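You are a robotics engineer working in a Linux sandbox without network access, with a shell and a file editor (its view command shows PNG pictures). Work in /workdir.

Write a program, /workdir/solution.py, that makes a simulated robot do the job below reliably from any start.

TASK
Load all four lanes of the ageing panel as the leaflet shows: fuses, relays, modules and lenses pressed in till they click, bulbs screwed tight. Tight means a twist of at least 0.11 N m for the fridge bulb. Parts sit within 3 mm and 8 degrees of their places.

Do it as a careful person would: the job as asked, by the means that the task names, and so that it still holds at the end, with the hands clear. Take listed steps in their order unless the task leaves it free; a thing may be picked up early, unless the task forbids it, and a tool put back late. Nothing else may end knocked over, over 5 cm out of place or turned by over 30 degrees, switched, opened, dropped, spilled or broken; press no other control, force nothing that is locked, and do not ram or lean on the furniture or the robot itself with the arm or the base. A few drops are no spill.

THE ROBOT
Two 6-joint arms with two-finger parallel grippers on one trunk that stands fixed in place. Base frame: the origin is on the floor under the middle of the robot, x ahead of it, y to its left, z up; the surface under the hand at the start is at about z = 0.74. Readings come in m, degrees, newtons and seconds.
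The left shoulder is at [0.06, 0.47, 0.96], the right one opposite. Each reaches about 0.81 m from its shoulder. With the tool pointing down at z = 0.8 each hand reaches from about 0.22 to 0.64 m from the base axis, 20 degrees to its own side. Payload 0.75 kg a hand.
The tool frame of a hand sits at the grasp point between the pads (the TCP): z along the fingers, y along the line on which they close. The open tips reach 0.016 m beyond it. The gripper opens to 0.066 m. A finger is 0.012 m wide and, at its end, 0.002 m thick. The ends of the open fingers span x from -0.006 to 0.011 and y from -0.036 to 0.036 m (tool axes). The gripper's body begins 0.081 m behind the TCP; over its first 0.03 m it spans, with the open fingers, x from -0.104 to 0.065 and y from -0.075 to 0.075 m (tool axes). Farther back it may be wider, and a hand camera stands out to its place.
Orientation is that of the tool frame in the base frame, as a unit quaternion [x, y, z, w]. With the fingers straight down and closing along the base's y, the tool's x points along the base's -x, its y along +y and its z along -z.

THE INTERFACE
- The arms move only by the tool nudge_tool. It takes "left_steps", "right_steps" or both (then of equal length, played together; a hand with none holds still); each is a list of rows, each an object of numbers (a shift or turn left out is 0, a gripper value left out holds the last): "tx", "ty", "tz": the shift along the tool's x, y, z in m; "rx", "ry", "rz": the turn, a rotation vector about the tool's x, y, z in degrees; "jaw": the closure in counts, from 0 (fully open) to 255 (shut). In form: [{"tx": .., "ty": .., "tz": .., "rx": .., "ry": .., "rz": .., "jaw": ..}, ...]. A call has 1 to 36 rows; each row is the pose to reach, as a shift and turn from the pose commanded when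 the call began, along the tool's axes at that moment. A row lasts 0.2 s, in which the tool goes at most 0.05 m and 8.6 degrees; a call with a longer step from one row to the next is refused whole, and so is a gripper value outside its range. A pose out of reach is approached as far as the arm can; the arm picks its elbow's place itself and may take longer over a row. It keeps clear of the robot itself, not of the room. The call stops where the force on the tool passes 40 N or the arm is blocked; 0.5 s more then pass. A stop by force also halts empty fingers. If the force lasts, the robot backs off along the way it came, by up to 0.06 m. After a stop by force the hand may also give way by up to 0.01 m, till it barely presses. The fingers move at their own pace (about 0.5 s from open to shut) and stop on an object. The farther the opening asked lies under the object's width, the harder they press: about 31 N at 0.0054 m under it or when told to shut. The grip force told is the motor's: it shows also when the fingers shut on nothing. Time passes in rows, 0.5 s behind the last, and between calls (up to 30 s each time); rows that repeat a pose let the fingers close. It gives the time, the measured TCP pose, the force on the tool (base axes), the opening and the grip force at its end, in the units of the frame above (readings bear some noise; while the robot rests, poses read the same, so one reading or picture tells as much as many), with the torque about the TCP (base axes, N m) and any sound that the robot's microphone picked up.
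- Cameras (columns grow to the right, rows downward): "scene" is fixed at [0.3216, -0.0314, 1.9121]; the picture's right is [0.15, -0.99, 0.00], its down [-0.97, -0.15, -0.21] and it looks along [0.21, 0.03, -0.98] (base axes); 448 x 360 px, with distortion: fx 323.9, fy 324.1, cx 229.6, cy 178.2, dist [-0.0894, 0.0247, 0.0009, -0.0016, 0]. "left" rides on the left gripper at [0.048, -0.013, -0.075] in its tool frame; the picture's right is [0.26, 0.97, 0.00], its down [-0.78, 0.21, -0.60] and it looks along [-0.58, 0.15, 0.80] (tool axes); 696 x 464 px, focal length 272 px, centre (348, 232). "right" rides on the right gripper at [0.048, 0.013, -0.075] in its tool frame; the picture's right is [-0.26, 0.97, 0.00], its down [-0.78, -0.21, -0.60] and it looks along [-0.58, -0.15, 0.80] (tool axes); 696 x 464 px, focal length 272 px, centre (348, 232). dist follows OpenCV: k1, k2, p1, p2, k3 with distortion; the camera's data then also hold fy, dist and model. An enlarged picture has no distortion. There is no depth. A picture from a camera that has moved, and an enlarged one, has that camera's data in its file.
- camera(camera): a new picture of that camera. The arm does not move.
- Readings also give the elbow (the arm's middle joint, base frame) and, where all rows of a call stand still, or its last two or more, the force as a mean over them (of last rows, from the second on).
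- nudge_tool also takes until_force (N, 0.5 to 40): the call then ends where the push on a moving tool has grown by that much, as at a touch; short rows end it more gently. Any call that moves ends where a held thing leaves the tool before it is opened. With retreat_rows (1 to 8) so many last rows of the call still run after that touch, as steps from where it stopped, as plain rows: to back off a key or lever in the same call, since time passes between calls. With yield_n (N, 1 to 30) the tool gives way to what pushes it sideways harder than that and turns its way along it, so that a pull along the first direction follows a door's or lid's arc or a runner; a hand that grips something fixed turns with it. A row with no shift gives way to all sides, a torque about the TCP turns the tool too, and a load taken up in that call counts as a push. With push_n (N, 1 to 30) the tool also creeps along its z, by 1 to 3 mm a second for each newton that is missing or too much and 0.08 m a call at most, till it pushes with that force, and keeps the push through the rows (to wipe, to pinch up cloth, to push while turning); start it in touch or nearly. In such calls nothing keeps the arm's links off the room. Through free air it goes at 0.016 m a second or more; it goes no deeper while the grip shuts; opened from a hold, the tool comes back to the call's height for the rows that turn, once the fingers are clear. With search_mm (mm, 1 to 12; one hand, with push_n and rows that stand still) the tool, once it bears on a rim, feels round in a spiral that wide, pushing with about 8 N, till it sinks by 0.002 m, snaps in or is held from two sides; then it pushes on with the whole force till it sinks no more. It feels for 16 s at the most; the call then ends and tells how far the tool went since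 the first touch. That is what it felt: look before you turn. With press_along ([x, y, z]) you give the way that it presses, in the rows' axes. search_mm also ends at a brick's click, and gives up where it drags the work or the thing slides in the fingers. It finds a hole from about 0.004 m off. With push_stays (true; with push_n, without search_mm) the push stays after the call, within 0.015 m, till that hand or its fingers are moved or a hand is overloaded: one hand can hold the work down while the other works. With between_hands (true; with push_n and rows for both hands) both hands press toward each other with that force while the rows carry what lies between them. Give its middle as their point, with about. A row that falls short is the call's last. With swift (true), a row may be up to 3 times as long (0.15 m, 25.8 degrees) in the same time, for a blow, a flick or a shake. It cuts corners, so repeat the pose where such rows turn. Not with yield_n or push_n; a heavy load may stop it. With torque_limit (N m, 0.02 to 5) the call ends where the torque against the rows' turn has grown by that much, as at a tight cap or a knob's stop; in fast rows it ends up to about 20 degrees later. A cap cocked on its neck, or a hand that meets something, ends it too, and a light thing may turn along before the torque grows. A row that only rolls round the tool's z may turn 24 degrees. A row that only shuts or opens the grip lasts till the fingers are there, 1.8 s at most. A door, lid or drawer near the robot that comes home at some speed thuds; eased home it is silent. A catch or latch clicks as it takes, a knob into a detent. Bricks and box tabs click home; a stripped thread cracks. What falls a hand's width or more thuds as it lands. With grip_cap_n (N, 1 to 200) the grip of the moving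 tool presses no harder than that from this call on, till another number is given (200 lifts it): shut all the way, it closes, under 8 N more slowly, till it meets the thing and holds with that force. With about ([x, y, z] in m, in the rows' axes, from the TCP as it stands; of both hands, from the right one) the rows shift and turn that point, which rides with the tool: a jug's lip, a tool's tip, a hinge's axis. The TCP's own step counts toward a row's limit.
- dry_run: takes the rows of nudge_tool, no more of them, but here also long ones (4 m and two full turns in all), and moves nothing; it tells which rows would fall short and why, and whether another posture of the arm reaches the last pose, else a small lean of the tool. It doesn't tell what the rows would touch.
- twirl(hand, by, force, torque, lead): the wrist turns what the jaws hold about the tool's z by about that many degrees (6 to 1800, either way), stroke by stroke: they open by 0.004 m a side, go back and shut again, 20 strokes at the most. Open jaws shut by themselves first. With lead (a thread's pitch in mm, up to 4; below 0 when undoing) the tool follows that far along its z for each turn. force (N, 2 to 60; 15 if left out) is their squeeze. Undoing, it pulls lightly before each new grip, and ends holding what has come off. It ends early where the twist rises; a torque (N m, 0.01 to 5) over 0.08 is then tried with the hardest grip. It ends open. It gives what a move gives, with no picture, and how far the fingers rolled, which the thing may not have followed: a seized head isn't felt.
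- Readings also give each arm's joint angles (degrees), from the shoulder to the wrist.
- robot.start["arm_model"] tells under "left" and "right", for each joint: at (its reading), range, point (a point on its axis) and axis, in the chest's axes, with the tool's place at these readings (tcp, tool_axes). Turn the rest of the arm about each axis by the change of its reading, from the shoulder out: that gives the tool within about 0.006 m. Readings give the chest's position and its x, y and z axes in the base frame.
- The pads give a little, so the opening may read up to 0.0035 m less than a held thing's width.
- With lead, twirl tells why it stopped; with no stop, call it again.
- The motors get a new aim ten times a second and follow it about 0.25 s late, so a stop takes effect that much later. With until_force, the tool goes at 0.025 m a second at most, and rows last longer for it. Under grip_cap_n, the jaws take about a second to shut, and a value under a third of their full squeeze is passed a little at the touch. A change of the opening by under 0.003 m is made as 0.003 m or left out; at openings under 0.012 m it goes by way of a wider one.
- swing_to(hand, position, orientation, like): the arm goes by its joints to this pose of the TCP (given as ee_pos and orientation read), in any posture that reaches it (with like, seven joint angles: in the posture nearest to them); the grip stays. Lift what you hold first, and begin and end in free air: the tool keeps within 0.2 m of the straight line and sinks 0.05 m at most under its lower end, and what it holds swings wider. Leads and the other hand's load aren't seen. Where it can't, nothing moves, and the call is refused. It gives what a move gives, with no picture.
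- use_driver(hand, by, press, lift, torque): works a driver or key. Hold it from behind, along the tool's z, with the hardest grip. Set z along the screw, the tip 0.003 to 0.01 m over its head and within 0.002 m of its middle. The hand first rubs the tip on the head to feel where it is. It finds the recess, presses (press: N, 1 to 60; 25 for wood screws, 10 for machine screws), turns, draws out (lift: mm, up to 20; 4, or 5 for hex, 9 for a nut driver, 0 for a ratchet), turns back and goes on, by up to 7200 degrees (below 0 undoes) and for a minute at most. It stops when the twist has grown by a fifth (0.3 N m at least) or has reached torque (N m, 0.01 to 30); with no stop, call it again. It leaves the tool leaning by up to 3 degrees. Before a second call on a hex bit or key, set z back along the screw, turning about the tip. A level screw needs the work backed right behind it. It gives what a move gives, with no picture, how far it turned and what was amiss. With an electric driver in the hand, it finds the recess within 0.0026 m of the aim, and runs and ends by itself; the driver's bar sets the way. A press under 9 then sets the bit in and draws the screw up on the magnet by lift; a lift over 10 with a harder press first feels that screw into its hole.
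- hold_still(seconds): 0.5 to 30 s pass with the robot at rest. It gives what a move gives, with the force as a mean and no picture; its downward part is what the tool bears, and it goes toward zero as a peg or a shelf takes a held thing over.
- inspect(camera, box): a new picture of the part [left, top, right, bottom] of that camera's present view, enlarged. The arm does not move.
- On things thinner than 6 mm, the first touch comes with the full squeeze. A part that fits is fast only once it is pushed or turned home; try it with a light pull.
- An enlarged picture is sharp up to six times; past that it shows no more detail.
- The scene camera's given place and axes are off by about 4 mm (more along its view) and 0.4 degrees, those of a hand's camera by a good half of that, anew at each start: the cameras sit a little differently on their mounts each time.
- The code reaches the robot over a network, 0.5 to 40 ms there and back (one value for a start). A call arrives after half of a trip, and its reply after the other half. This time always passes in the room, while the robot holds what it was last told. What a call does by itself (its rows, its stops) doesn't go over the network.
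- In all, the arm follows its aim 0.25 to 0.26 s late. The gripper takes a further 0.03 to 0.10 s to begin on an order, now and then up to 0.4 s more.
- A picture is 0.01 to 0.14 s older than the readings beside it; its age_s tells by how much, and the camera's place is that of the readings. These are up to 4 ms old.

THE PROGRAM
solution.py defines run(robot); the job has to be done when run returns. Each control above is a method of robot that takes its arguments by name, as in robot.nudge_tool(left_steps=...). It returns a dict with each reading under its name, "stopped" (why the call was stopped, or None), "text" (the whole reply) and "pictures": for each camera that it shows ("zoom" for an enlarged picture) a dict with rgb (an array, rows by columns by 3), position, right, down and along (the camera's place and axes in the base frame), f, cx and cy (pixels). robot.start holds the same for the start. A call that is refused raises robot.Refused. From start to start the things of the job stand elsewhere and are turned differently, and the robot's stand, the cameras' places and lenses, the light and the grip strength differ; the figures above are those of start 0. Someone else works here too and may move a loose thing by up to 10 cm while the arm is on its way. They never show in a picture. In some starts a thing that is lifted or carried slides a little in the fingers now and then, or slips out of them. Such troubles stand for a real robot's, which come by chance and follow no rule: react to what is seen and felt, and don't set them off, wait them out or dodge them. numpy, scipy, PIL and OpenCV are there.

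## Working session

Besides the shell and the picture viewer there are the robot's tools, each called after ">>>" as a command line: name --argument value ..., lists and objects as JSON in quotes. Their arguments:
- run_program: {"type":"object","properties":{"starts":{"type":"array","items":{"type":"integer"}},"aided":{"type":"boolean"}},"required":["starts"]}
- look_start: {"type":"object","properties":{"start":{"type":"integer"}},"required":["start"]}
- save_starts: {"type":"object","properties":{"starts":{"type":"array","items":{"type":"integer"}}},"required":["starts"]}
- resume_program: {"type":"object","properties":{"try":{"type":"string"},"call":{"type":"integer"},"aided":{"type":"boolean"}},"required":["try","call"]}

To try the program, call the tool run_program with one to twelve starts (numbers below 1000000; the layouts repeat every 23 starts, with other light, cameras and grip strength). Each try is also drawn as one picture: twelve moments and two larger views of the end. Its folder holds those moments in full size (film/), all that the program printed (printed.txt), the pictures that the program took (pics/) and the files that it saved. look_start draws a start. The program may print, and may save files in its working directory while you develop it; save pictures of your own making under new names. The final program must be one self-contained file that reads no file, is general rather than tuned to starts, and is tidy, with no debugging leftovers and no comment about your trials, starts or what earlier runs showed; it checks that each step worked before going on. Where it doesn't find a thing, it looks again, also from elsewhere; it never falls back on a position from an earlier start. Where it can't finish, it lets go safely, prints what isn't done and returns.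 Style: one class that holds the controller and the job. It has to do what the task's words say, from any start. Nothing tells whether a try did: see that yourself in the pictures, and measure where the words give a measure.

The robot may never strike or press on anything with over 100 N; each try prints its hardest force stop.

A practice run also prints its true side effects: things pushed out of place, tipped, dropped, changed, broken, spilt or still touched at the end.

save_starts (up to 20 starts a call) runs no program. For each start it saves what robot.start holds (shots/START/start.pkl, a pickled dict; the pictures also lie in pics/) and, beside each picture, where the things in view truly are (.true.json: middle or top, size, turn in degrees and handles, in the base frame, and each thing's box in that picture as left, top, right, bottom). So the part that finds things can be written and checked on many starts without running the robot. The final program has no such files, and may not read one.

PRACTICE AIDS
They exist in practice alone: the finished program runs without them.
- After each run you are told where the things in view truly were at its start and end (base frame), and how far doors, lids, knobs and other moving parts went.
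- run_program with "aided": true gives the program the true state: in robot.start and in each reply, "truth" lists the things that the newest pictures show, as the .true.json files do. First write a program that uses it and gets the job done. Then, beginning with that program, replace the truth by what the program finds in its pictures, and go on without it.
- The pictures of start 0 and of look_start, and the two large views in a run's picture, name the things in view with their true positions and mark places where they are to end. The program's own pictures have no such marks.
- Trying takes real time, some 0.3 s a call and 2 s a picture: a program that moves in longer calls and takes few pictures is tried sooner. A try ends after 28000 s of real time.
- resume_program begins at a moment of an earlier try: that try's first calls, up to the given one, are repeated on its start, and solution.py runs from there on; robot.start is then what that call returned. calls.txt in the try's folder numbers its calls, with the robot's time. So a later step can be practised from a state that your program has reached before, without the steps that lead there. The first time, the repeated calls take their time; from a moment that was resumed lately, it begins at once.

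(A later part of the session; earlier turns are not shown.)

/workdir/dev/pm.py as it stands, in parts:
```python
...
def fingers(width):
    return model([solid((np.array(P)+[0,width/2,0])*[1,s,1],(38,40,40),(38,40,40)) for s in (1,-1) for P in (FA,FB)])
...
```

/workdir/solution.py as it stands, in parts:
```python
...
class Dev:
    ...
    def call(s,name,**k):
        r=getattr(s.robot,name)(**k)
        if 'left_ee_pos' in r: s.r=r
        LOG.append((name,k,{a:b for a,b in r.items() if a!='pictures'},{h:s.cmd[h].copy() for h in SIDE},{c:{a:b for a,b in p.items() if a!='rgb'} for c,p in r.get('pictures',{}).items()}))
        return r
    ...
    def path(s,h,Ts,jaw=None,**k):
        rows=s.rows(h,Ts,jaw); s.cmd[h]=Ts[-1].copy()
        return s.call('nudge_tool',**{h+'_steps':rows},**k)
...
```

```bash
mkdir -p /workdir/src; cd /workdir; cat > src/a_geo.py <<'E'
"""Loads the four lanes of the ageing panel: fuses, relays, modules, lenses and bulbs."""
from types import SimpleNamespace as Record

import cv2
import numpy as np
from scipy.spatial import ConvexHull
from scipy.spatial.transform import Rotation

MM = 1e-3
DEG = np.pi / 180
UP = np.array([0.0, 0.0, 1.0])
TABLE_Z = 0.74


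# ---------------------------------------------------------------- poses

def rx(a):
    c, s = np.cos(a), np.sin(a)
    return np.array([[1, 0, 0], [0, c, -s], [0, s, c]])


def ry(a):
    c, s = np.cos(a), np.sin(a)
    return np.array([[c, 0, s], [0, 1, 0], [-s, 0, c]])


def rz(a):
    c, s = np.cos(a), np.sin(a)
    return np.array([[c, -s, 0], [s, c, 0], [0, 0, 1]])


def rotm(v):
    return Rotation.from_rotvec(v).as_matrix()


def rotvec(R):
    return Rotation.from_matrix(R).as_rotvec()


def pose(R=np.eye(3), p=(0, 0, 0)):
    T = np.eye(4)
    T[:3, :3], T[:3, 3] = R, p
    return T


def inv(T):
    return pose(T[:3, :3].T, -T[:3, :3].T @ T[:3, 3])


def apply(T, points):
    return np.asarray(points) @ T[:3, :3].T + T[:3, 3]


def shifted(T, shift):
    return pose(T[:3, :3], T[:3, 3] + shift)


def exp6(d):
    return pose(rotm(d[3:]), d[:3])


def log6(T):
    return np.r_[T[:3, 3], rotvec(T[:3, :3])]


def adjoint(T):
    R = T[:3, :3]
    return np.block([[R, np.cross(T[:3, 3], R.T).T], [np.zeros((3, 3)), R]])


def between(A, B, step, turn):
    """Poses from A (left out) to B, at most so far and so much turned from one to the next."""
    shift, spin = B[:3, 3] - A[:3, 3], rotvec(B[:3, :3] @ A[:3, :3].T)
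    n = int(max(np.linalg.norm(shift) / step, np.linalg.norm(spin) / turn)) + 1
    return [pose(rotm(spin * t) @ A[:3, :3], A[:3, 3] + shift * t) for t in np.arange(1, n + 1) / n]


def mm_deg(shift, turn):
    return np.r_[np.broadcast_to(shift, 3) * MM, np.broadcast_to(turn, 3) * DEG]


def tool(p, yaw=0.0, lean=0.0):
    """A hand's pose: fingers down, leaning ahead by so many degrees, then turned about the vertical."""
    return pose(rz(yaw * DEG) @ ry(-lean * DEG) @ np.diag([-1.0, 1, -1]), p)


# ---------------------------------------------------------------- arms

SIDE = {"left": -1.0, "right": 1.0}
SHOULDER = {hand: np.array([0.06, -0.47 * side, 0.96]) for hand, side in SIDE.items()}
UPPER_ARM, CRANK, FOREARM, HAND = np.hypot(0.3, 0.05955), np.arctan2(0.05955, 0.3), 0.3, 0.1997
JOINT_LOW = np.array([-175, -104, 2, -175, -105, -175]) * DEG
JOINT_HIGH = np.array([175, 70, 178, 175, 126, 175]) * DEG
FRICTION = np.array([0.12, 0.85, 0.42, 0.22, 0.22, 0.2]) * DEG
MOUNT = {"left": exp6([0.048, -0.013, -0.0753, -0.544, -0.417, 1.264]),
         "right": exp6([0.048, 0.013, -0.0753, -0.449, -0.5815, 1.7595])}
JAW_SPAN = 0.0661


def chain(hand, q):
    """The tool's pose at these joint angles, with each joint's axis and a point on it."""
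    side, shoulder = SIDE[hand], SHOULDER[hand]
    waist = rz(side * q[0])
    elbow = shoulder + UPPER_ARM * (waist @ ry(q[1] + CRANK))[:, 2]
    forearm = waist @ ry(q[1] + q[2]) @ rz(side * q[3])
    wrist = elbow + FOREARM * forearm[:, 2]
    R = forearm @ ry(q[4]) @ rz(side * q[5])
    axes = [side * UP, waist[:, 1], waist[:, 1], side * forearm[:, 2], forearm[:, 1], side * R[:, 2]]
    return pose(R, wrist + HAND * R[:, 2]), np.array(axes), np.array([shoulder, shoulder, elbow, wrist, wrist, wrist])


def fk(hand, q):
    return chain(hand, q)[0]


def jacobian(hand, q, point):
    """How a point that rides with the tool shifts, and how the tool turns, with each joint."""
    _, axes, origins = chain(hand, q)
    return np.vstack([np.cross(axes, point - origins).T, axes.T])


def ik(hand, T):
    """Joint angles for a pose of the tool, elbow up; None beyond the arm's length."""
    side = SIDE[hand]
    d = T[:3, 3] - HAND * T[:3, 2] - SHOULDER[hand]
    cos = (d @ d - UPPER_ARM ** 2 - FOREARM ** 2) / (2 * UPPER_ARM * FOREARM)
    if abs(cos) > 1:
        return None
    bend, bearing = np.arccos(cos), np.arctan2(d[1], d[0])
    lift = np.arctan2(np.hypot(d[0], d[1]), d[2]) - np.arctan2(FOREARM * np.sin(bend), UPPER_ARM + FOREARM * cos)
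    M = (rz(bearing) @ ry(lift + bend)).T @ T[:3, :3]
    return np.array([side * bearing, lift - CRANK, bend + CRANK, side * np.arctan2(M[1, 2], M[0, 2]),
                     np.arccos(np.clip(M[2, 2], -1, 1)), side * np.arctan2(M[2, 1], -M[2, 0])])


def sag(hand, q):
    """How far the joints hang below their aims under the arm's weight."""
    T = fk(hand, q)
    reach = np.linalg.norm((T[:3, 3] - HAND / 2 * T[:3, 2] - SHOULDER[hand])[:2])
    return np.array([0, 1.1 + 3.1 * (reach - 0.5), 0.5, 0, 0, 0]) * DEG

E
cat > src/b_vis.py <<'E'

# ---------------------------------------------------------------- shapes, in mm

def solid(corners, top, side=None):
    """A convex body from its corners, with the colours that it shows facing up and facing sideways."""
    V = np.array(corners, float) * MM
    hull = ConvexHull(V)
    planes, face = np.unique(hull.equations.round(6) + 0.0, axis=0, return_inverse=True)
    edges = [(*np.delete(triangle, k), face[i], face[j]) for i, triangle in enumerate(hull.simplices)
             for k, j in enumerate(hull.neighbors[i]) if i < j and face[i] != face[j]]
    middle = (V.min(0) + V.max(0)) / 2
    return Record(V=V, planes=planes, edges=np.array(edges), middle=middle,
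                  radius=np.linalg.norm(V - middle, axis=1).max(), top=np.array(top, float),
                  side=0.68 * np.array(top) if side is None else np.array(side, float))


def model(solids):
    """Solids gathered into one thing, with the ends of all edges and the planes that meet there."""
    ends = [np.vstack([s.V[s.edges[:, k]] for s in solids]) for k in (0, 1)]
    faces = [np.vstack([s.planes[s.edges[:, k]] for s in solids]) for k in (2, 3)]
    return Record(solids=solids, ends=ends, faces=faces, sharp=(faces[0][:, :3] * faces[1][:, :3]).sum(1) < 0.8,
                  middle=np.array([s.middle for s in solids]), radius=np.array([s.radius for s in solids]))


def box(x, y, z):
    """The corners of a box; a single number for x or y is a half width."""
    x, y = (np.array([-v, v]) if np.isscalar(v) else v for v in (x, y))
    return np.array([(a, b, c) for a in x for b in y for c in np.atleast_1d(z)], float)


def lathe(rings, sides=24):
    a = np.arange(sides) * 2 * np.pi / sides
    return np.vstack([np.c_[r * np.cos(a), r * np.sin(a), np.full(sides, z)] for r, z in rings])


def wall(outer, thick, height, crown, chamfer, run):
    """A wall across x with a chamfer on its inner side."""
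    profile = [(outer, 0), (outer, height), (outer - crown, height), (outer - thick, height - chamfer),
               (outer - thick, 0)]
    return np.array([(x, y, z) for x, z in profile for y in run])


def frame(half_x, half_y, thick, *profile):
    """The four walls of a socket."""
    across = wall(half_x, thick, *profile, (-half_y, half_y))
    along = wall(half_y, thick, *profile, (thick - half_x, half_x - thick))[:, [1, 0, 2]]
    return [across, across * [-1, 1, 1], along, along * [1, -1, 1]]


LANES = (105, 35, -35, -105)
LAMP_X, RELAY_X, FUSE_X, MODULE_X = 77.04, 28.82, -13.12, -65.09


def panel_model():
    """The bare panel, about the middle of the board's top."""
    solids = [solid(box(103.14, 149.85, (-2.64, 0)), (160, 72, 62)),
              solid(np.vstack([box(106.9, 154.75, (-26, -6.4)), box(103.15, 151, -2.64)]),
                    (200, 200, 205), (125, 130, 135))]
    for y in LANES:
        lamp, relay, fuse, module = (np.array([x, y, 0]) for x in (LAMP_X, RELAY_X, FUSE_X, MODULE_X))
        solids += [solid(box(13.86, 21.97, (0, 1.98)) + lamp, (240, 236, 226)),
                   solid(lathe([(13.54, 1), (13.54, 21.08)]) + lamp, (252, 250, 246), (178, 170, 162)),
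                   solid(lathe([(7.12, 20), (7.12, 21.1)]) + lamp, (85, 62, 22), (85, 62, 22)),
                   solid(box((-68.96, 80.75), (y - 31.08, y - 27.92), (-1, 0.05)), (200, 115, 60), (200, 115, 60))]
        solids += [solid(w + relay, (185, 190, 200)) for w in frame(14.54, 17.56, 3.1, 8.9, 1.8, 2.43)]
        solids += [solid(w + module, (250, 245, 228), (195, 180, 155))
                   for w in frame(24.71, 15.72, 2.29, 5.2, 1.63, 1.63)]
        jaw = wall(10.39, 2.92, 13.76, 1.63, 2.8, (14.46, 23.55))
        for end in (1, -1):
            solids += [solid(w * [1, end, 1] + fuse, (205, 160, 60), (125, 55, 18))
                       for w in (jaw, jaw * [-1, 1, 1], box(7.47, (14.46, 23.55), (0, 3.78)))]
            solids.append(solid(box(5.73, (26.42, 29.11), (0, 8.46)) * [1, end, 1] + fuse, (68, 68, 72), (35, 30, 30)))
    return model(solids)


FINGER = [np.array(corners) for corners in (
    [(-0.7, -0.1, 15.2), (-0.7, 0.8, 15.2), (9, 0.4, 16.3), (9, 1.3, 16.3), (-20.8, 5.5, -40.2), (-20.8, 22.5, -40.2),
     (20.4, 8.2, -40.2), (20.4, 25.3, -40.2), (-26.5, 7.1, -55.7), (-26.5, 24.1, -55.7), (23.6, 10.4, -55.7),
     (23.6, 27.4, -55.7)],
    [(-14, 7.9, -55.7), (-14, 24.9, -55.7), (-14, 9.8, -71.1), (-14, 26.9, -71.1), (20.2, 8.1, -39.1),
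     (20.2, 25.1, -39.1), (29.6, 10, -49.3), (29.6, 27, -49.3), (29.6, 11.4, -60.8), (29.6, 28.4, -60.8),
     (14.2, 11.7, -71.1), (14.2, 28.7, -71.1)])]
TIP = np.array([4.2, 0, 15.7]) * MM


def finger_model(opening):
    """Both fingers in the tool's frame."""
    return model([solid((corners + [0, opening / 2 / MM, 0]) * [1, side, 1], (38, 40, 40), (38, 40, 40))
                  for side in (1, -1) for corners in FINGER])


# ---------------------------------------------------------------- laying shapes on pictures

TABLE_COLOUR = np.array([135.0, 180, 150])
TONE_AXES = np.array([[0.2, 0.2, 0.2], [0.7, -0.7, 0], [0.4, 0.4, -0.8]])


def tone(rgb):
    """Lightness and two hues on a log scale, so that light and colour cast only shift them."""
    return (np.log(rgb + 12.0) @ TONE_AXES.T).astype(np.float32)


def project(view, points):
    return points[..., :2] / np.maximum(points[..., 2:], 1e-3) * view.f + view.centre


def rays_of(view, uv):
    return np.c_[(uv - view.centre) / view.f, np.ones(len(uv))]


def lookup(image, uv):
    flat = uv.reshape(-1, uv.shape[-2], 2).astype(np.float32)
    found = cv2.remap(image, flat, None, cv2.INTER_LINEAR, borderMode=cv2.BORDER_REPLICATE)
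    return found.reshape(*uv.shape[:-1], -1)


def cast(view, uv, things):
    """Depth and colour at these pixels of things given as (model, pose in the camera's frame)."""
    rays = rays_of(view, uv)
    unit = rays / np.linalg.norm(rays, axis=1)[:, None]
    depth, colour = np.full(len(rays), np.inf), np.tile(TABLE_COLOUR, (len(rays), 1))
    for shape, T in things:
        R, eye, middles = T[:3, :3], inv(T)[:3, 3], apply(T, shape.middle)
        outside = (middles ** 2).sum(1) - shape.radius ** 2
        near = middles @ unit.T > np.where(outside > 0, np.sqrt(np.abs(outside)), -np.inf)[:, None]
        for i in np.flatnonzero(near.any(1)):
            body, k = shape.solids[i], np.flatnonzero(near[i])
            normals = body.planes[:, :3] @ R.T
            slope = rays[k] @ normals.T
            slope[np.abs(slope) < 1e-12] = 1e-12
            t = -(body.planes[:, :3] @ eye + body.planes[:, 3]) / slope
            entries = np.where(slope < 0, t, -np.inf)
            face, entry = entries.argmax(1), entries.max(1)
            hit = (entry < np.where(slope > 0, t, np.inf).min(1)) & (entry > 0) & (entry < depth[k])
            depth[k[hit]] = entry[hit]
            upward = np.clip(normals[face[hit]] @ view.T[2, :3], 0, 1)
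            colour[k[hit]] = body.side + upward[:, None] * (body.top - body.side)
    return depth, colour


def outline(view, shape, T, others, spacing=3.0, gap=1.3, most=900):
    """Points on a model's visible edges, with the step of tone to be expected across each."""
    eye = np.r_[inv(T)[:3, 3], 1]
    front = [planes @ eye > 0 for planes in shape.faces]
    shown = (front[0] != front[1]) | (front[0] & shape.sharp)
    A, B = (apply(T, end[shown]) for end in shape.ends)
    rough = np.linalg.norm(A - B, axis=1) / np.maximum((A[:, 2] + B[:, 2]) / 2, 0.05) * view.f
    exact = np.linalg.norm(project(view, A) - project(view, B), axis=1)
    length = np.minimum(np.where(np.minimum(A[:, 2], B[:, 2]) > 0.02, exact, rough), 3000)
    stops = np.cumsum(length)
    at = np.arange(spacing / 2, stops[-1], spacing)
    k = np.searchsorted(stops, at)
    P = B[k] + ((stops[k] - at) / length[k])[:, None] * (A - B)[k]
    uv = project(view, P)
    keep = np.flatnonzero((P[:, 2] > 0.02) & ((uv > 3) & (uv < view.size - 4)).all(1))
    keep = keep[::1 + len(keep) // (4 * most)]
    k, P, uv = k[keep], P[keep], uv[keep]
    normal = (project(view, P + 1e-3 * (B - A)[k]) - uv)[:, ::-1] * [1, -1]
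    normal /= np.linalg.norm(normal, axis=1)[:, None] + 1e-12
    depth, colour = cast(view, np.vstack([uv, uv + gap * normal, uv - gap * normal]), [(shape, T), *others])
    _, plus, minus = tone(colour).reshape(3, -1, 3)
    size = np.linalg.norm(plus - minus, axis=1)
    keep = np.flatnonzero((depth[:len(P)] > P[:, 2] - 0.15 * MM) & (size > 0.13))
    if len(keep) > most:
        keep = keep[np.linspace(0, len(keep) - 1, most).astype(int)]
    return Record(P=P[keep], uv=uv[keep], normal=normal[keep], size=size[keep],
                  step=(plus - minus)[keep] / size[keep, None])


def agreement(seen, edge):
    """How well steps of tone in the picture agree with the expected ones, from 0 to 1."""
    along = np.maximum((seen * edge.step).sum(-1), 0)
    cos = along / (np.linalg.norm(seen, axis=-1) + 1e-6)
    return cos * cos * along / (along + 0.05 + 0.15 * edge.size)


def edge_marks(view, edge, reach):
    """For each point of an outline the likeliest offsets of its edge in the picture, and their weights."""
    offsets = np.arange(-reach - 2, reach + 3.0)
    line, tangent = edge.uv + offsets[:, None, None] * edge.normal, edge.normal[:, ::-1] * [1, -1]
    rgb = sum(lookup(view.rgb, line + k * tangent) for k in (-1.2, 0, 1.2)) / 3
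    tones, slope = tone(rgb), np.linalg.norm(rgb[2:] - rgb[:-2], axis=-1)
    before, here, after = slope[:-2], slope[1:-1], slope[2:]
    weight = agreement(tones[4:] - tones[:-4], edge) * ((here > before) & (here >= after))
    weight *= np.clip(here / (0.03 * rgb[2:-2].mean(-1) + 2) - 1, 0, 1)
    at = offsets[2:-2, None] + 0.5 * (before - after) / np.minimum(before - 2 * here + after, -1e-6)
    best = np.argsort(-weight, axis=0)[:4]
    return np.take_along_axis(at, best, 0).T, np.take_along_axis(weight, best, 0).T


def edge_jacobian(view, edge):
    """How far each point of an outline moves across its edge as the thing shifts and turns."""
    across = np.c_[edge.normal, -(edge.normal * edge.P[:, :2]).sum(1) / edge.P[:, 2]] * view.f / edge.P[:, 2:]
    return np.c_[across, np.cross(edge.P, across)]


def spread_at(T, shift, turn):
    """Ways in which a pose may be off, by so many mm and degrees along and about the axes of frame T."""
    size = mm_deg(shift, turn)
    return (adjoint(T) * size)[:, size > 0]


def search(view, shape, guess, spread, others, blurs=(5, 3, 1.8)):
    """The mix of the spread's columns under which the outline agrees best with the blurred picture."""
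    rng, n = np.random.default_rng(0), spread.shape[1]
    best, mixes = np.zeros(n), rng.normal(size=(1500, n)) * 1.2
    mixes[0] = 0
    for blur in blurs:
        shift = exp6(spread @ best)
        edge = outline(view, shape, shift @ guess, others, spacing=4, gap=max(1.3, blur / 2), most=260)
        if len(edge.P) < 10:
            break
        image = tone(cv2.GaussianBlur(view.rgb, (0, 0), blur))
        points = apply(inv(shift), edge.P).astype(np.float32)
        J = edge_jacobian(view, edge) @ spread
        scatter = np.linalg.cholesky(np.linalg.inv(J.T @ J / len(J) / (0.5 * blur) ** 2 + 6 * np.eye(n)))
        for _ in range(3):
            moves = (mixes @ spread.T).astype(np.float32)
            uv = project(view, points @ rotm(-moves[:, 3:]).astype(np.float32) + moves[:, None, :3])
            seen = lookup(image, uv + blur * edge.normal) - lookup(image, uv - blur * edge.normal)
            elite = mixes[np.argsort(0.002 * (mixes ** 2).sum(1) - agreement(seen, edge).mean(1))[:24]]
            best = elite[0]
            one, other = elite[rng.integers(24, size=(2, 400))]
            mixes = np.vstack([elite, elite[(24 * rng.random(400) ** 2).astype(int)]
                               + 0.4 * (one - other) * rng.random((400, 1))
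                               + rng.normal(size=(400, n)) @ scatter.T / np.sqrt(n / 2)])
    return best


def fit(view, shape, guess, spread, others=(), wide=True):
    """Lays a model on a picture: its pose in the camera's frame and the share of its edges that were found."""
    n = spread.shape[1]
    mix = search(view, shape, guess, spread, others) if wide else np.zeros(n)
    for reach in (8, 4, 3):
        edge = outline(view, shape, exp6(spread @ mix) @ guess, others)
        if len(edge.P) < 12:
            return Record(T=guess, share=0.0, count=0, info=np.zeros((6, 6)), edge=edge)
        at, weight = edge_marks(view, edge, reach)
        J6 = edge_jacobian(view, edge)
        J, change = J6 @ spread, np.zeros(n)
        for width in np.geomspace(reach / 2, max(0.6, reach / 6), 8):
            w = weight * np.exp(-0.5 * ((at - (J @ change)[:, None]) / width) ** 2)
            w *= min(1.0, 60 / len(J)) / (0.6 * width) ** 2 / (w.sum(1, keepdims=True) + 0.15)
            change = np.linalg.solve(J.T @ (J * w.sum(1)[:, None]) + np.eye(n), J.T @ (w * at).sum(1) - mix)
        mix = mix + change
    edge.hit = (weight * (np.abs(at - (J @ change)[:, None]) < 1.2)).max(1) > 0.25
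    return Record(T=exp6(spread @ mix) @ guess, share=edge.hit.mean(), count=int(edge.hit.sum()),
                  info=J6.T @ (J6 * w.sum(1)[:, None]), edge=edge)

E
cat > src/d_core.py <<'E'

# The unknowns of the calibration: the panel's pose, the scene camera's error and each arm's errors.
PANEL, SCENE = slice(0, 6), slice(6, 12)
ARM = {hand: Record(joints=slice(k, k + 6), shift=slice(k + 6, k + 9), mount=slice(k + 9, k + 15))
       for hand, k in (("left", 12), ("right", 27))}
ARM_SPREAD = np.r_[np.array([1.2, 0.6, 0.6, 3, 1.2, 3]) * DEG, [MM] * 3, mm_deg(2, 0.2)]
SPREAD = np.r_[mm_deg((15, 15, 1.0), (0.02, 0.02, 1.0)), mm_deg((4, 4, 8), 0.4), ARM_SPREAD, ARM_SPREAD]
PANEL_GUESS = pose(p=(0.535, -0.1, TABLE_Z + 0.026))
PARK = {hand: tool((0.27, -0.5 * side, 1.0)) for hand, side in SIDE.items()}


class PanelLoader:
    """Drives both arms and does the job."""

    def __init__(self, robot):
        self.robot = robot
        self.reading = robot.start
        self.aim = {hand: self.read_pose(hand) for hand in SIDE}
        self.errors = np.zeros(len(SPREAD))
        self.covariance = np.diag(SPREAD ** 2)
        self.sightings = []
        self.panel_shape = panel_model()

    # ------------------------------------------------------------ where things truly are

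    def read_pose(self, hand):
        return pose(Rotation.from_quat(self.reading[hand + "_orientation"]).as_matrix(), self.reading[hand + "_ee_pos"])

    def read_joints(self, hand):
        q = ik(hand, self.read_pose(hand))
        return np.delete(self.reading[hand + "_joint angles"], 2) * DEG if q is None else q

    def opening(self, hand):
        return self.reading[hand + "_grip_width"]

    def hand_pose(self, hand, q=None):
        """The tool's true pose at these joint readings, or at the present ones."""
        q = self.read_joints(hand) if q is None else q
        return shifted(fk(hand, q + self.errors[ARM[hand].joints]), self.errors[ARM[hand].shift])

    def joints_for(self, hand, T):
        """The joint readings at which the tool truly has this pose."""
        q = ik(hand, shifted(T, -self.errors[ARM[hand].shift]))
        return None if q is None else q - self.errors[ARM[hand].joints]

    def mount(self, hand):
        return MOUNT[hand] @ exp6(self.errors[ARM[hand].mount])

    def panel_pose(self):
        return PANEL_GUESS @ exp6(self.errors[PANEL])

    def camera_pose(self, view):
        """The true pose of a view's camera, and how it depends on the calibration."""
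        J = np.zeros((6, len(SPREAD)))
        if view.camera == "scene":
            J[:, SCENE] = np.eye(6)
            return view.given @ exp6(self.errors[SCENE]), J
        arm = ARM[view.camera]
        T = self.hand_pose(view.camera, view.q) @ self.mount(view.camera)
        into_camera = np.kron(np.eye(2), T[:3, :3].T)
        J[:, arm.joints] = into_camera @ jacobian(view.camera, view.q + self.errors[arm.joints], T[:3, 3])
        J[:, arm.shift] = into_camera[:, :3]
        J[:, arm.mount] = np.eye(6)
        return T, J

    def expected(self, view, thing):
        """Where the panel or the fingers should lie in a view's frame, and how that depends on the calibration."""
        if thing == "fingers":
            J = np.zeros((6, len(SPREAD)))
            J[:, ARM[view.camera].mount] = -np.eye(6)
            return inv(self.mount(view.camera)), J
        camera, J = self.camera_pose(view)
        T, J = inv(camera) @ self.panel_pose(), -J
        J[:, PANEL] = adjoint(T)
        return T, J

    def doubt(self, J):
        """The spread of a pose in a camera's frame that depends on the calibration in this way."""
        return np.linalg.cholesky(J @ self.covariance @ J.T + np.diag(mm_deg(0.3, 0.12) ** 2))

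    def recalibrate(self):
        """Refits the calibration to all sightings of the panel and the fingers."""
        for _ in range(2):
            H, g = np.diag(SPREAD ** -2.0), -self.errors / SPREAD ** 2
            for s in self.sightings:
                T, J = self.expected(s.view, s.thing)
                miss = log6(s.T @ inv(T))
                weight = s.info / (1 + miss @ s.info @ miss / 25)
                H += J.T @ weight @ J
                g += J.T @ weight @ miss
            self.covariance = np.linalg.inv(H)
            self.errors = self.errors + self.covariance @ g

    def sight(self, view, thing, others=()):
        """Finds the panel or the fingers in a view and lets that improve the calibration."""
        guess, J = self.expected(view, thing)
        shape = view.fingers[0][0] if thing == "fingers" else self.panel_shape
        found = fit(view, shape, guess, self.doubt(J), others)
        if found.share < 0.4 or found.count < 60:
            return None
        info = np.linalg.solve(np.eye(6) + found.info * mm_deg(0.15, 0.06) ** 2, found.info)
        place = Record(camera=view.camera, given=view.given, q=view.q)
        self.sightings.append(Record(view=place, thing=thing, T=found.T, info=info))
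        self.recalibrate()
        view.T = self.camera_pose(view)[0]
        return found

    def look(self, camera, window=None):
        """A new picture, or an enlarged part of one, with the camera's true pose."""
        if window is None:
            picture = self.robot.camera(camera=camera)["pictures"][camera]
        else:
            picture = self.robot.inspect(camera=camera, box=window)["pictures"]["zoom"]
        rgb = np.asarray(picture["rgb"], np.float32)
        axes = Rotation.from_matrix(np.transpose([picture[k] for k in ("right", "down", "along")])).as_matrix()
        view = Record(camera=camera, rgb=rgb, size=np.array(rgb.shape[1::-1]), f=picture["f"],
                      centre=np.array([picture["cx"], picture["cy"]]) - 0.5, given=pose(axes, picture["position"]),
                      q=None, fingers=[])
        if camera in SIDE:
            view.q = self.read_joints(camera)
            view.fingers = [(finger_model(self.opening(camera)), inv(self.mount(camera)))]
        view.T = self.camera_pose(view)[0]
        return view

    def look_down_at(self, point, half):
        """An enlarged picture from the scene camera that shows so much to each side of a point."""
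        picture = self.robot.start["pictures"]["scene"]
        p = np.array([picture[k] for k in ("right", "down", "along")]) @ (np.asarray(point) - picture["position"])
        size = np.array(picture["rgb"].shape[1::-1])
        reach = np.minimum(half / p[2] * picture["f"] * size / size.min(), size / 2)
        middle = np.clip(p[:2] / p[2] * picture["f"] + [picture["cx"], picture["cy"]], reach, size - reach)
        return self.look("scene", [int(v) for v in np.r_[middle - reach, middle + reach]])

    # ------------------------------------------------------------ moving

    def swing(self, hand, T):
        """Goes by the joints to a pose in free air; this also makes the commanded pose known."""
        q = self.joints_for(hand, T)
        q = q - sag(hand, q)
        aim = fk(hand, q)
        self.reading = self.robot.swing_to(hand=hand, position=aim[:3, 3].tolist(),
                                           orientation=Rotation.from_matrix(aim[:3, :3]).as_quat().tolist(),
                                           like=(np.insert(q, 2, 0) / DEG).tolist())
        self.aim[hand] = aim

    def send(self, hand, aims, opening=None, **options):
        """Plays commanded poses in one call."""
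        rows = []
        for aim in aims:
            step = log6(inv(self.aim[hand]) @ aim) / [1, 1, 1, DEG, DEG, DEG]
            rows.append(dict(zip(("tx", "ty", "tz", "rx", "ry", "rz"), step.tolist())))
            if opening is not None:
                rows[-1]["jaw"] = float(np.clip(255 * (1 - opening / JAW_SPAN), 0, 255))
        self.reading = self.robot.nudge_tool(**{hand + "_steps": rows}, **options)
        self.aim[hand] = aims[-1]
        return self.reading

    def follow(self, hand, path, opening=None, **options):
        """Runs through joint readings, each aim led ahead by the joints' sag and friction."""
        last, heading, aims = self.read_joints(hand), np.zeros(6), [self.aim[hand]]
        for q in path:
            heading = np.clip(heading + (q - last) / (0.15 * DEG), -1, 1)
            aims += between(aims[-1], fk(hand, q - sag(hand, q) + FRICTION * heading), 0.048, 8.4 * DEG)
            last = q
        for k in range(1, len(aims), 36):
            if self.send(hand, aims[k:k + 36], opening, **options)["stopped"]:
                break
        return self.reading

    def move(self, hand, *stops, step=0.02, opening=None, **options):
        """Takes the tool in straight lines through true poses."""
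        poses = [self.hand_pose(hand)]
        for stop in stops:
            poses += between(poses[-1], stop, step, 6 * DEG)
        return self.follow(hand, [self.joints_for(hand, T) for T in poses[1:] + poses[-1:]], opening, **options)

    def align(self, hand, T, point, within=0.4 * MM, tries=6):
        """Brings a point that rides with the tool over its place, mostly by the waist and the wrist."""
        for attempt in range(tries + 1):
            q, now = self.read_joints(hand), self.hand_pose(hand)
            miss = np.r_[apply(T, point) - apply(now, point), rotvec(T[:3, :3] @ now[:3, :3].T)]
            rough = abs(miss[2]) > 2 * MM or np.hypot(*miss[3:5]) > 1.3 * DEG
            if attempt == tries or not rough and np.hypot(*miss[:2]) < within and abs(miss[5]) < within / 0.04:
                return miss
            weight = 1 / mm_deg((0.2, 0.2, 0.5 if rough else 5), (0.5, 0.5, 0.3))
            stiff = 1 / (DEG * np.array([3, 3, 3, 3, 3, 3] if rough else [1, 0.01, 0.01, 1, 1, 1]))
            J = jacobian(hand, q, apply(fk(hand, q), point)) * weight[:, None]
            self.follow(hand, [q + np.linalg.solve(J.T @ J + np.diag(stiff ** 2), J.T @ (weight * miss))] * 2)

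    def set_jaws(self, hand, opening, **options):
        return self.send(hand, [self.aim[hand]], opening, **options)

    def calibrate(self, hand):
        """Looks at the panel from several sides."""
        side = SIDE[hand]
        stands = {"right": [(-110, -90, 150, 0, 15), (-60, -150, 110, 70, 25), (-30, 20, 90, 10, 45),
                            (-110, 70, 75, 0, 25), (-20, 0, 80, 90, 35), (-60, -130, 80, -25, 20)],
                  "left": [(-100, 150, 150, -20, 25), (-20, 180, 110, -90, 30), (-30, 130, 100, -10, 48),
                           (20, 150, 90, -50, 45)]}[hand]
        for x, y, z, yaw, lean in stands:
            self.swing(hand, self.panel_pose() @ tool(np.array([x, y, z]) * MM, yaw, lean))
            view = self.look(hand)
            panel = self.sight(view, "panel", view.fingers)
            self.sight(view, "fingers", [(self.panel_shape, inv(view.T) @ self.panel_pose())])
E
cat > src/x_dev.py <<'E'

# ================= development only
import pickle, time, os
np.set_printoptions(precision=3, suppress=True, linewidth=220)
LOGF = None
VIEWS = []
def log(*a):
    global LOGF
    if LOGF is None: LOGF = open('dev.txt', 'w')
    print(*a, file=LOGF, flush=True)
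def md(v): return (np.asarray(v) / mm_deg(1, 1)).round(2)
def extra(r):
    skip = ('left', 'right', 'chest', 'time')
    return ' / '.join(l for l in r['text'].split('\n') if not l.startswith(skip) or 'joints allow' not in l and ':' not in l[:24])
class Spy:
    def __init__(s, robot): s.r = robot; s.start = robot.start; s.Refused = robot.Refused; s.n = 0
    def __getattr__(s, name):
        def f(**k):
            r = getattr(s.r, name)(**k); s.n += 1
            if name not in ('camera', 'inspect'):
                h = k.get('hand') or ('left' if 'left_steps' in k else 'right')
                o = {a: (np.round(b, 3).tolist() if isinstance(b, list) else b) for a, b in k.items() if 'steps' not in a and a not in ('hand', 'position', 'orientation', 'like')}
                log('   #%d' % s.n, name[:5], h[0], len(k.get(h + '_steps', [])), o or '', 't', r['time'], 'p', np.array(r[h + '_ee_pos']) * 1e3, 'F', r[h + '_force'], r[h + '_moment'], 'w', r[h + '_grip_width'], r[h + '_grip_force'], extra(r))
            return r
        return f
class Dev(PanelLoader):
    def __init__(s, robot): super().__init__(Spy(robot))
    def look(s, camera, window=None):
        v = super().look(camera, window); v.n = s.robot.n
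        VIEWS.append({k: a for k, a in vars(v).items() if k not in ('rgb', 'fingers')} | {'opening': s.opening(camera) if camera in SIDE else 0, 'tag': getattr(s, 'tag', '')})
        return v
    def sight(s, view, thing, others=()):
        g = s.expected(view, thing)[0]; f = super().sight(view, thing, others)
        log('   sight', view.n, thing, None if f is None else ('%.2f %d' % (f.share, f.count), md(log6(f.T @ inv(g)))))
        return f
    def save(s):
        pickle.dump(dict(views=VIEWS, errors=s.errors, cov=s.covariance, sightings=s.sightings), open('state.pkl', 'wb'))
    def begin(s, hands=SIDE):
        for h in SIDE: s.swing(h, PARK[h])
        s.sight(s.look_down_at(PANEL_GUESS[:3, 3], 0.19), 'panel')
        for h in hands:
            s.calibrate(h); s.swing(h, PARK[h])
        log('errors', s.errors / SPREAD, 'sd', np.sqrt(np.diag(s.covariance)) / SPREAD); log('panel', log6(s.panel_pose()) * 1e3)
    def truth(s, name):
        return [t for t in s.robot.start['truth'] if t['name'] == name]
E
cat > dev/e5.py <<'E'
def grasp(c,yaw,lean):
    T=tool((0,0,0),yaw,lean); return shifted(T,np.array(c)-T[:3,:3]@TIP)
def run(robot):
    d=Dev(robot)
    try: go(d)
    finally: d.save()
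def go(d):
    d.begin(['right']); h='right'
    mods=sorted(d.truth('chip module'),key=lambda t:-t['centre'][1]); lenses=d.truth('clear lens')+d.truth('orange lens')
    for k,(t,zg,w,lane,rim) in enumerate([(mods[0],6,26,2,5.2),(mods[1],6,26,3,5.2),(lenses[0],14,36,2,5.2)]):
        d.tag=t['name']; log('=====',t['name'])
        P=pose(rz((t['yaw']+90)*DEG),[*t['centre'][:2],TABLE_Z]); G=grasp([0,0,zg*MM],0,22)
        d.swing(h,shifted(P@G,[-0.02,0,0.07])); d.look(h)
        d.move(h,shifted(P@G,[0,0,0.025]),opening=(w+14)*MM); d.look(h)
        d.move(h,P@G,step=0.008); log('miss',md(d.align(h,P@G,TIP,within=0.7*MM))); d.look(h)
        d.set_jaws(h,0); G1=inv(P)@d.hand_pose(h); d.look(h)
        d.move(h,shifted(P@G,[0,0,0.06])); d.look(h)
        S=d.panel_pose()@pose(p=np.array([MODULE_X,LANES[lane],0])*MM)
        G1[1,3]=0; G1[:3,:3]=G[:3,:3]
        d.move(h,shifted(S@G1,[0,0,0.035])); v=d.look(h); d.sight(v,'panel',v.fingers)
        S=d.panel_pose()@pose(p=np.array([MODULE_X,LANES[lane],0])*MM)
        A=shifted(S@G1,[0,0,(rim+4+(8 if k==2 else 0))*MM]); d.move(h,A,step=0.008); log('miss',md(d.align(h,A,inv(G1)[:3,3]))); d.look(h)
        rel=lambda: log('rel',md(log6(inv(S)@d.hand_pose(h)@inv(G1))))
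        rel()
        down=(d.aim[h][:3,:3].T@-UP).tolist()
        if k==0:
            for z in (5,2,0,-3,-6,-10,-14,-18):
                d.follow(h,[d.joints_for(h,shifted(S@G1,[0,0,z*MM]))]*2); rel()
        else:
            d.send(h,[d.aim[h]]*3,push_n=25,search_mm=4,press_along=down); rel()
        d.look(h)
        d.set_jaws(h,(w+12)*MM); rel(); d.look(h)
        d.send(h,[shifted(d.aim[h],[0,0,z]) for z in (0.02,0.04,0.06)]); rel(); d.look(h)
    d.swing(h,PARK[h])
E
cat > mk.sh <<'E'
#!/bin/sh
cd /workdir; cat src/a_geo.py src/b_vis.py $(ls src/c_*.py 2>/dev/null) src/d_core.py $(ls src/e_*.py 2>/dev/null) src/x_dev.py > dev/lib.py; cat dev/lib.py "$@" > solution.py; python3 -m py_compile solution.py
E
chmod +x mk.sh; ./mk.sh dev/e5.py; cat > dev/t10.py <<'E'
import sys; sys.path.insert(0,'dev')
from lib import *
stands = {"right": [(-110, -90, 150, 0, 15), (-60, -150, 110, 70, 25), (-30, 20, 90, 10, 45),(-110, 70, 75, 0, 25), (-20, 0, 80, 90, 35), (-60, -130, 80, -25, 20)],
                  "left": [(-100, 150, 150, -20, 25), (-20, 180, 110, -90, 30), (-30, 130, 100, -10, 48),(20, 150, 90, -50, 45)]}
for h in stands:
    for x,y,z,a,l in stands[h]:
        q=ik(h,PANEL_GUESS@tool(np.array([x,y,z])*MM,a,l)); print(h,None if q is None else q/DEG)
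E
python3 dev/t10.py
```

```text
right [ 41.786  17.144  96.479 -12.054  55.675  47.668]
right [ 20.02   20.244 102.865  27.922  43.722 -68.142]
right [ 50.068  36.839  87.029 -57.896  32.502  84.097]
right [ 57.473  42.475  70.91  -25.661  55.369  70.139]
right [ 29.312  43.564  71.429  38.721  53.086 -81.286]
right [ 37.287  27.796  95.333 -23.391  49.702  76.424]
left [ 52.911  30.691  76.885 -16.877  52.272  40.912]
left [ 32.525  44.195  62.191  29.178  59.852 -69.3  ]
left [ 54.191  42.422  75.756 -56.859  38.217  83.317]
left [ 37.647  42.614  75.909  27.431  19.17  -34.92 ]
```

>>> run_program --starts '[0]' --aided true

```text
start 0: the program ran to its end; ended at 114 s after 92 calls; force stops 0; side effects: none; picture: runs/013_start0/film.png
truly, at the start (base frame, m): banded fuse middle [0.544, 0.303, 0.753], turned 12.0 degrees; banded fuse middle [0.556, 0.247, 0.753], turned 12.0 degrees; banded fuse middle [0.567, 0.192, 0.753], turned 12.0 degrees; banded fuse middle [0.579, 0.133, 0.753], turned 12.0 degrees; blue relay middle [0.349, 0.263, 0.758], turned -117.0 degrees; black relay middle [0.361, 0.069, 0.758], turned -86.0 degrees; black relay middle [0.352, 0.02, 0.758], turned -123.0 degrees; blue relay middle [0.471, 0.199, 0.758], turned -109.0 degrees; chip module middle [0.446, -0.334, 0.746], turned -121.0 degrees; chip module middle [0.511, -0.371, 0.746], turned -100.0 degrees; chip module middle [0.393, -0.405, 0.746], turned -88.0 degrees; chip module middle [0.421, -0.515, 0.746], turned -80.0 degrees; clear lens middle [0.584, -0.338, 0.751], turned -86.0 degrees; orange lens middle [0.683, -0.37, 0.751], turned -106.0 degrees; clear lens middle [0.587, -0.444, 0.751], turned -91.0 degrees; orange lens middle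 [0.662, -0.528, 0.751], turned -76.0 degrees
truly, at the end (base frame, m): banded fuse middle [0.544, 0.303, 0.753], turned 12.0 degrees; banded fuse middle [0.556, 0.247, 0.753], turned 12.0 degrees; banded fuse middle [0.567, 0.192, 0.753], turned 12.0 degrees; banded fuse middle [0.579, 0.133, 0.753], turned 12.0 degrees; blue relay middle [0.349, 0.263, 0.758], turned -117.0 degrees; black relay middle [0.361, 0.069, 0.758], turned -86.0 degrees; black relay middle [0.352, 0.02, 0.758], turned -123.0 degrees; blue relay middle [0.471, 0.199, 0.758], turned -109.0 degrees; chip module middle [0.469, -0.135, 0.772], turned -90.0 degrees; chip module middle [0.469, -0.205, 0.772], turned -91.0 degrees; chip module middle [0.393, -0.405, 0.746], turned -88.0 degrees; chip module middle [0.421, -0.515, 0.746], turned -80.0 degrees; clear lens middle [0.469, -0.135, 0.776], turned -90.0 degrees; orange lens middle [0.683, -0.37, 0.751], turned -106.0 degrees; clear lens middle [0.587, -0.444, 0.751], turned -91.0 degrees; orange lens middle [0.662, -0.528, 0.751], turned -76.0 degrees
```

```bash
cd /workdir; cat $(ls -d runs/* | tail -1)/dev.txt | cut -c1-330
```

```text
   #1 swing l 0  t 1.9 p [ 272.   499.9 1000.4] F [5.2, 1.0, 2.0] [-0.08, 0.16, 0.01] w 0.0661 0.1 
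   #2 swing r 0  t 4.0 p [ 271.9 -500.1 1001. ] F [5.0, -0.1, 2.3] [-0.03, 0.22, 0.01] w 0.0661 0.0 
   sight 3 panel ('0.91 820', array([ 1.62, 13.49,  1.46,  0.53,  0.01, -0.11]))
   #4 swing r 0  t 5.9 p [ 416.7 -194.4  919. ] F [-4.8, -4.2, 0.6] [-0.06, 0.19, -0.11] w 0.0661 0.0 
   sight 5 panel ('0.84 752', array([ 5.  ,  0.66,  0.66, -1.22, -0.11, -0.21]))
   sight 5 fingers ('0.90 386', array([-2.21,  0.58, -1.1 , -0.11, -0.08, -0.24]))
   #6 swing r 0  t 8.5 p [ 474.3 -247.2  881.2] F [0.9, 2.1, 2.5] [-0.07, 0.16, 0.12] w 0.0661 0.1 
   sight 7 panel ('0.81 731', array([-0.58, -1.01, -0.35,  0.05,  0.21, -0.16]))
   sight 7 fingers ('0.88 377', array([-0.17,  0.02,  0.  , -0.07,  0.01, -0.04]))
   #8 swing r 0  t 11.6 p [499.5 -74.5 863.2] F [-3.9, -5.1, 2.8] [0.06, 0.04, -0.04] w 0.0661 0.2 
   sight 9 panel ('0.83 751', array([ 1.16,  1.45,  0.7 , -0.04, -0.04,  0.33]))
   sight 9 fingers ('0.88 374', array([ 0.05, -0.  , -0.01, -0.14, -0.06, -0.01]))
   #10 swing r 0  t 13.3 p [420.9 -24.3 849. ] F [-4.8, -8.5, 1.1] [0.12, -0.1, 0.12] w 0.0661 0.1 
   sight 11 panel ('0.80 722', array([ 0.91,  1.01, -0.09,  0.12,  0.02,  0.12]))
   sight 11 fingers ('0.88 376', array([ 0.04,  0.02,  0.15, -0.06, -0.07, -0.01]))
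   #12 swing r 0  t 16.4 p [511.8 -96.5 852.7] F [-1.2, 0.2, 1.7] [-0.11, 0.11, 0.1] w 0.0661 0.0 
   sight 13 panel ('0.88 790', array([-0.42, -0.48,  0.18, -0.1 ,  0.02, -0.05]))
   sight 13 fingers ('0.82 349', array([-0.05,  0.04,  0.02, -0.06,  0.02, -0.01]))
   #14 swing r 0  t 19.6 p [ 474.4 -226.5  841.2] F [8.1, 5.1, -3.0] [-0.1, 0.17, -0.12] w 0.0661 0.1 
   sight 15 panel ('0.90 808', array([ 0.46, -0.09,  0.02,  0.25, -0.06, -0.07]))
   sight 15 fingers ('0.89 381', array([-0.03,  0.04,  0.02, -0.06,  0.01, -0.01]))
   #16 swing r 0  t 21.9 p [ 274.8 -504.3 1001.3] F [4.9, 0.3, 0.1] [-0.1, -0.17, 0.0] w 0.0661 0.0 
errors [-0.338  0.129 -1.59   1.187  0.784  0.06  -0.407 -0.276 -0.157 -0.424 -0.338  0.128  0.     0.     0.     0.     0.     0.     0.     0.     0.     0.     0.     0.     0.     0.     0.    -0.353  0.226  0.463  0.528
  0.242 -0.45  -0.024 -0.12   1.557  0.952 -0.292  0.576  0.381  0.211  1.161] sd [0.153 0.184 0.764 0.965 0.975 0.318 0.821 0.841 0.166 0.465 0.505 0.755 1.    1.    1.    1.    1.    1.    1.    1.    1.    1.    1.    1.    1.    1.    1.    0.268 0.193 0.216 0.015 0.047 0.026 0.99  0.988 0.766
 0.038 0.033 0.033 0.139 0.168 0.13 ]
panel [529.924 -98.066 764.41    0.414   0.274   1.039]
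===== chip module
   #17 swing r 0  t 23.8 p [ 427.6 -331.9  836. ] F [-3.7, -3.0, 1.6] [-0.11, 0.11, -0.09] w 0.0661 0.0 
   #19 nudge r 4  t 25.2 p [ 449.  -328.6  787.8] F [-4.3, -1.8, 4.2] [-0.11, 0.12, -0.17] w 0.04 0.0 
   #21 nudge r 5  t 26.7 p [ 448.6 -327.7  762.2] F [0.8, 0.5, 2.5] [-0.16, 0.1, -0.14] w 0.04 0.1 
   #22 nudge r 2  t 27.6 p [ 448.1 -329.2  762.3] F [-2.3, -1.5, -0.4] [0.16, -0.07, 0.08] w 0.04 0.0 
miss [ 0.25  0.37  1.22  0.21 -0.37 -0.07]
   #24 nudge r 1  t 28.6 p [ 448.1 -329.   762.3] F [-3.4, -2.1, -0.1] [0.13, -0.11, 0.13] w 0.0249 30.8 
   #26 nudge r 5  t 30.2 p [ 451.5 -328.6  825.5] F [1.0, 0.2, -4.9] [0.11, -0.14, 0.14] w 0.0249 31.2 
   #28 nudge r 11  t 32.9 p [ 463.4 -127.4  822.7] F [-5.5, -6.2, 1.8] [0.15, -0.11, 0.11] w 0.0249 30.6 
   sight 29 panel ('0.78 699', array([ 0.49,  0.34, -0.21,  0.15,  0.06, -0.04]))
   #30 nudge r 5  t 34.8 p [ 464.3 -129.4  796. ] F [0.2, 0.7, 2.8] [-0.12, 0.14, -0.11] w 0.0249 30.7 
   #31 nudge r 2  t 35.7 p [ 464.4 -129.5  795.7] F [-2.1, -1.4, -0.1] [0.02, 0.03, -0.01] w 0.0249 31.3 
   #32 nudge r 2  t 36.6 p [ 464.5 -129.4  795.9] F [-2.2, -2.0, 0.1] [-0.03, 0.08, -0.05] w 0.0249 30.6 
   #33 nudge r 2  t 37.5 p [ 464.7 -129.3  796. ] F [-1.6, -1.8, 0.2] [-0.04, 0.06, -0.03] w 0.0249 30.9 
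   #34 nudge r 2  t 38.5 p [ 464.8 -129.2  796.2] F [0.0, -1.0, -0.6] [0.0, 0.09, -0.03] w 0.0249 31.0 
miss [ 0.3   0.16  0.88 -0.09  0.03  0.02]
rel [-0.3  -0.16  8.32  0.09 -0.03 -0.02]
   #36 nudge r 2  t 39.4 p [ 466.4 -127.5  793.5] F [-5.4, -5.7, 2.5] [0.16, -0.05, 0.06] w 0.0249 30.7 
rel [ 1.41  1.53  5.61  0.21 -0.26 -0.11]
   #37 nudge r 2  t 40.4 p [ 466.4 -127.4  793.5] F [1.9, 2.1, 7.7] [-0.22, 0.32, -0.18] w 0.0249 30.6 
rel [ 1.43  1.67  5.62  0.31 -0.26  0.02]
   #38 nudge r 2  t 41.3 p [ 466.4 -127.4  793.4] F [-1.7, -0.2, 9.6] [-0.21, 0.33, -0.1] w 0.0249 31.3 
rel [ 1.42  1.63  5.51  0.19 -0.26 -0.  ]
   #39 nudge r 2  t 42.2 p [ 466.9 -127.3  792.2] F [-4.3, -4.0, 14.1] [-0.21, 0.33, -0.14] w 0.0249 31.1 
rel [ 2.03  1.68  4.31  0.2  -0.51 -0.12]
   #40 nudge r 2  t 43.1 p [ 468.8 -128.2  790.5] F [-3.7, -2.1, 14.3] [-0.32, 0.19, -0.22] w 0.0249 30.9 
rel [ 4.03  0.78  2.62  0.35 -0.74 -0.33]
   #41 nudge r 2  t 44.1 p [ 469.2 -127.8  790.4] F [-6.2, -4.3, 22.1] [-0.62, 0.33, -0.22] w 0.0249 31.1 
rel [ 4.52  1.1   2.52  0.17 -0.97 -0.02]
   #42 nudge r 2  t 45.0 p [ 469.3 -127.7  790.3] F [-10.0, -7.1, 26.2] [-0.68, 0.36, -0.24] w 0.0249 31.3 
rel [ 4.63  1.24  2.42  0.28 -0.97 -0.  ]
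   #43 nudge r 2  t 45.9 p [ 469.5 -127.4  790.2] F [-14.1, -12.9, 31.2] [-0.12, 0.56, 0.13] w 0.0249 31.3 
rel [ 4.83  1.53  2.32  0.22 -0.97  0.34]
   #45 nudge r 1  t 48.1 p [ 469.3 -128.1  790.7] F [-0.7, -1.9, -0.6] [0.2, -0.02, 0.03] w 0.038 0.0 
rel [ 4.61  0.75  2.81 -0.   -0.96  0.3 ]
   #47 nudge r 3  t 49.3 p [ 460.5 -133.4  811.3] F [1.1, 1.9, -5.2] [0.15, -0.12, 0.1] w 0.038 0.0 
rel [-5.25 -4.48 23.37 -1.18  1.2   0.27]
===== chip module
   #49 swing r 0  t 50.6 p [ 493.8 -368.4  829.6] F [6.9, 2.6, -2.5] [-0.12, 0.1, -0.04] w 0.038 0.1 
   #51 nudge r 4  t 52.0 p [ 512.6 -365.7  787.9] F [-5.9, -0.9, 2.6] [-0.09, 0.18, -0.08] w 0.0409 0.0 
   #53 nudge r 5  t 53.5 p [ 512.6 -366.4  762.8] F [1.6, 1.1, 3.7] [-0.13, 0.13, -0.09] w 0.0409 0.0 
miss [ 0.01 -0.68  0.88  0.13 -0.07 -0.09]
   #55 nudge r 1  t 54.5 p [ 512.7 -366.7  762.6] F [0.4, 0.0, 5.0] [-0.13, 0.15, -0.13] w 0.0249 30.9 
   #57 nudge r 5  t 56.1 p [ 512.3 -367.3  823.5] F [0.1, -1.1, -5.9] [0.07, -0.16, 0.13] w 0.0249 31.0 
   #59 nudge r 10  t 58.6 p [ 464.4 -200.1  820.9] F [-4.6, -3.9, 1.3] [0.22, -0.1, 0.04] w 0.0249 30.8 
   sight 60 panel ('0.68 612', array([ 0.14, -0.12,  0.01,  0.12,  0.04, -0.03]))
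   #61 nudge r 5  t 60.4 p [ 464.8 -198.9  794.9] F [0.1, 0.4, 2.7] [-0.14, 0.16, -0.13] w 0.0249 30.4 
   #62 nudge r 2  t 61.3 p [ 465.7 -198.3  795.2] F [-1.9, -1.7, -0.4] [0.16, -0.13, 0.06] w 0.0249 31.4 
   #63 nudge r 2  t 62.2 p [ 465.8 -198.7  795.1] F [1.2, 1.3, -1.3] [-0.06, -0.03, -0.03] w 0.0249 30.9 
miss [-0.23 -0.19  1.66  0.18 -0.08 -0.37]
rel [ 0.23  0.19  7.54 -0.18  0.08  0.37]
   #65 nudge r 3 {'push_n': 25, 'search_mm': 4, 'press_along': [0.41, -0.011, 0.912]} t 81.1 p [ 468.8 -198.8  790. ] F [-1.8, -1.9, 1.1] [0.05, -0.06, 0.06] w 0.0249 31.3 the right tool went since the first touch: [0.0002, -0.0025, -0.003] / stopped in row 3 (right hand): it sank and bears again, or is held from two sides; the 
rel [ 4.66  0.03  2.55  1.11 -2.96  0.2 ]
   #67 nudge r 1  t 82.0 p [ 468.8 -198.7  790.1] F [-1.1, -0.5, 0.9] [0.08, -0.01, -0.01] w 0.038 0.1 
rel [ 4.67  0.18  2.65  1.24 -2.96  0.11]
   #69 nudge r 3  t 83.2 p [ 464.  -203.5  838. ] F [0.7, 0.0, -5.0] [0.09, -0.13, 0.12] w 0.038 0.0 
rel [-0.93 -4.   50.27  0.45 -1.76  0.32]
===== clear lens
   #71 swing r 0  t 84.4 p [ 564.5 -337.5  847.5] F [-7.5, -2.1, 0.5] [0.0, -0.13, 0.03] w 0.038 0.1 
   #73 nudge r 4  t 85.8 p [ 585.6 -334.8  797.5] F [-7.0, -1.2, 3.0] [-0.06, 0.2, -0.07] w 0.0499 0.0 
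   #75 nudge r 5  t 87.3 p [ 584.8 -335.2  772.4] F [0.2, 0.9, 3.5] [-0.03, 0.21, -0.06] w 0.0499 0.1 
miss [ 0.25 -0.23 -0.41  0.27  0.04 -0.03]
   #77 nudge r 1  t 88.8 p [ 584.7 -335.4  772.1] F [-3.9, -0.8, 2.9] [0.04, -0.12, 0.05] w 0.0357 31.1 
   #79 nudge r 4  t 90.2 p [ 584.5 -336.3  832.1] F [0.7, 0.8, -4.7] [0.02, -0.17, 0.07] w 0.0357 31.5 
   #81 nudge r 13  t 93.3 p [ 464.6 -129.8  832.2] F [-4.5, -5.3, -0.1] [0.24, -0.07, 0.04] w 0.0357 31.2 
   sight 82 panel ('0.65 587', array([ 0.37,  0.31, -0.07,  0.11, -0.03, -0.05]))
   #83 nudge r 4  t 94.9 p [ 464.7 -130.6  814.4] F [0.5, 0.8, 2.5] [-0.14, 0.18, -0.1] w 0.0357 30.8 
   #84 nudge r 2  t 95.8 p [ 464.9 -129.3  814.4] F [1.4, 3.1, -0.9] [-0.21, 0.06, -0.06] w 0.0357 31.4 
miss [ 0.17  0.02  0.11 -0.2  -0.24  0.3 ]
rel [-0.17 -0.01 17.09  0.2   0.24 -0.3 ]
   #86 nudge r 3 {'push_n': 25, 'search_mm': 4, 'press_along': [0.416, -0.027, 0.909]} t 108.9 p [ 467.5 -128.5  798.4] F [-2.6, -3.3, 2.8] [0.32, -0.18, 0.14] w 0.0357 31.1 the right tool went since the first touch: [-0.0003, -0.0033, -0.0058] / heard: snap / stopped in row 3 (right hand): it sank and bears again, or is held fr
rel [ 3.97  1.09  1.23  1.71 -2.09  0.35]
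   #88 nudge r 1  t 110.7 p [ 467.4 -128.7  798.4] F [-2.0, -1.6, -0.2] [0.19, -0.03, 0.03] w 0.0476 0.1 
rel [ 3.87  0.89  1.23  1.71 -2.09  0.35]
   #90 nudge r 3  t 111.8 p [ 465.1 -131.4  844.8] F [0.8, 0.9, -4.4] [0.15, -0.13, 0.06] w 0.0476 0.1 
rel [ 0.67 -1.33 47.41  1.13 -0.91  0.51]
   #92 swing r 0  t 113.7 p [ 275.  -504.1 1000.8] F [4.6, -1.2, 1.7] [-0.09, -0.18, -0.02] w 0.0476 0.0 
```

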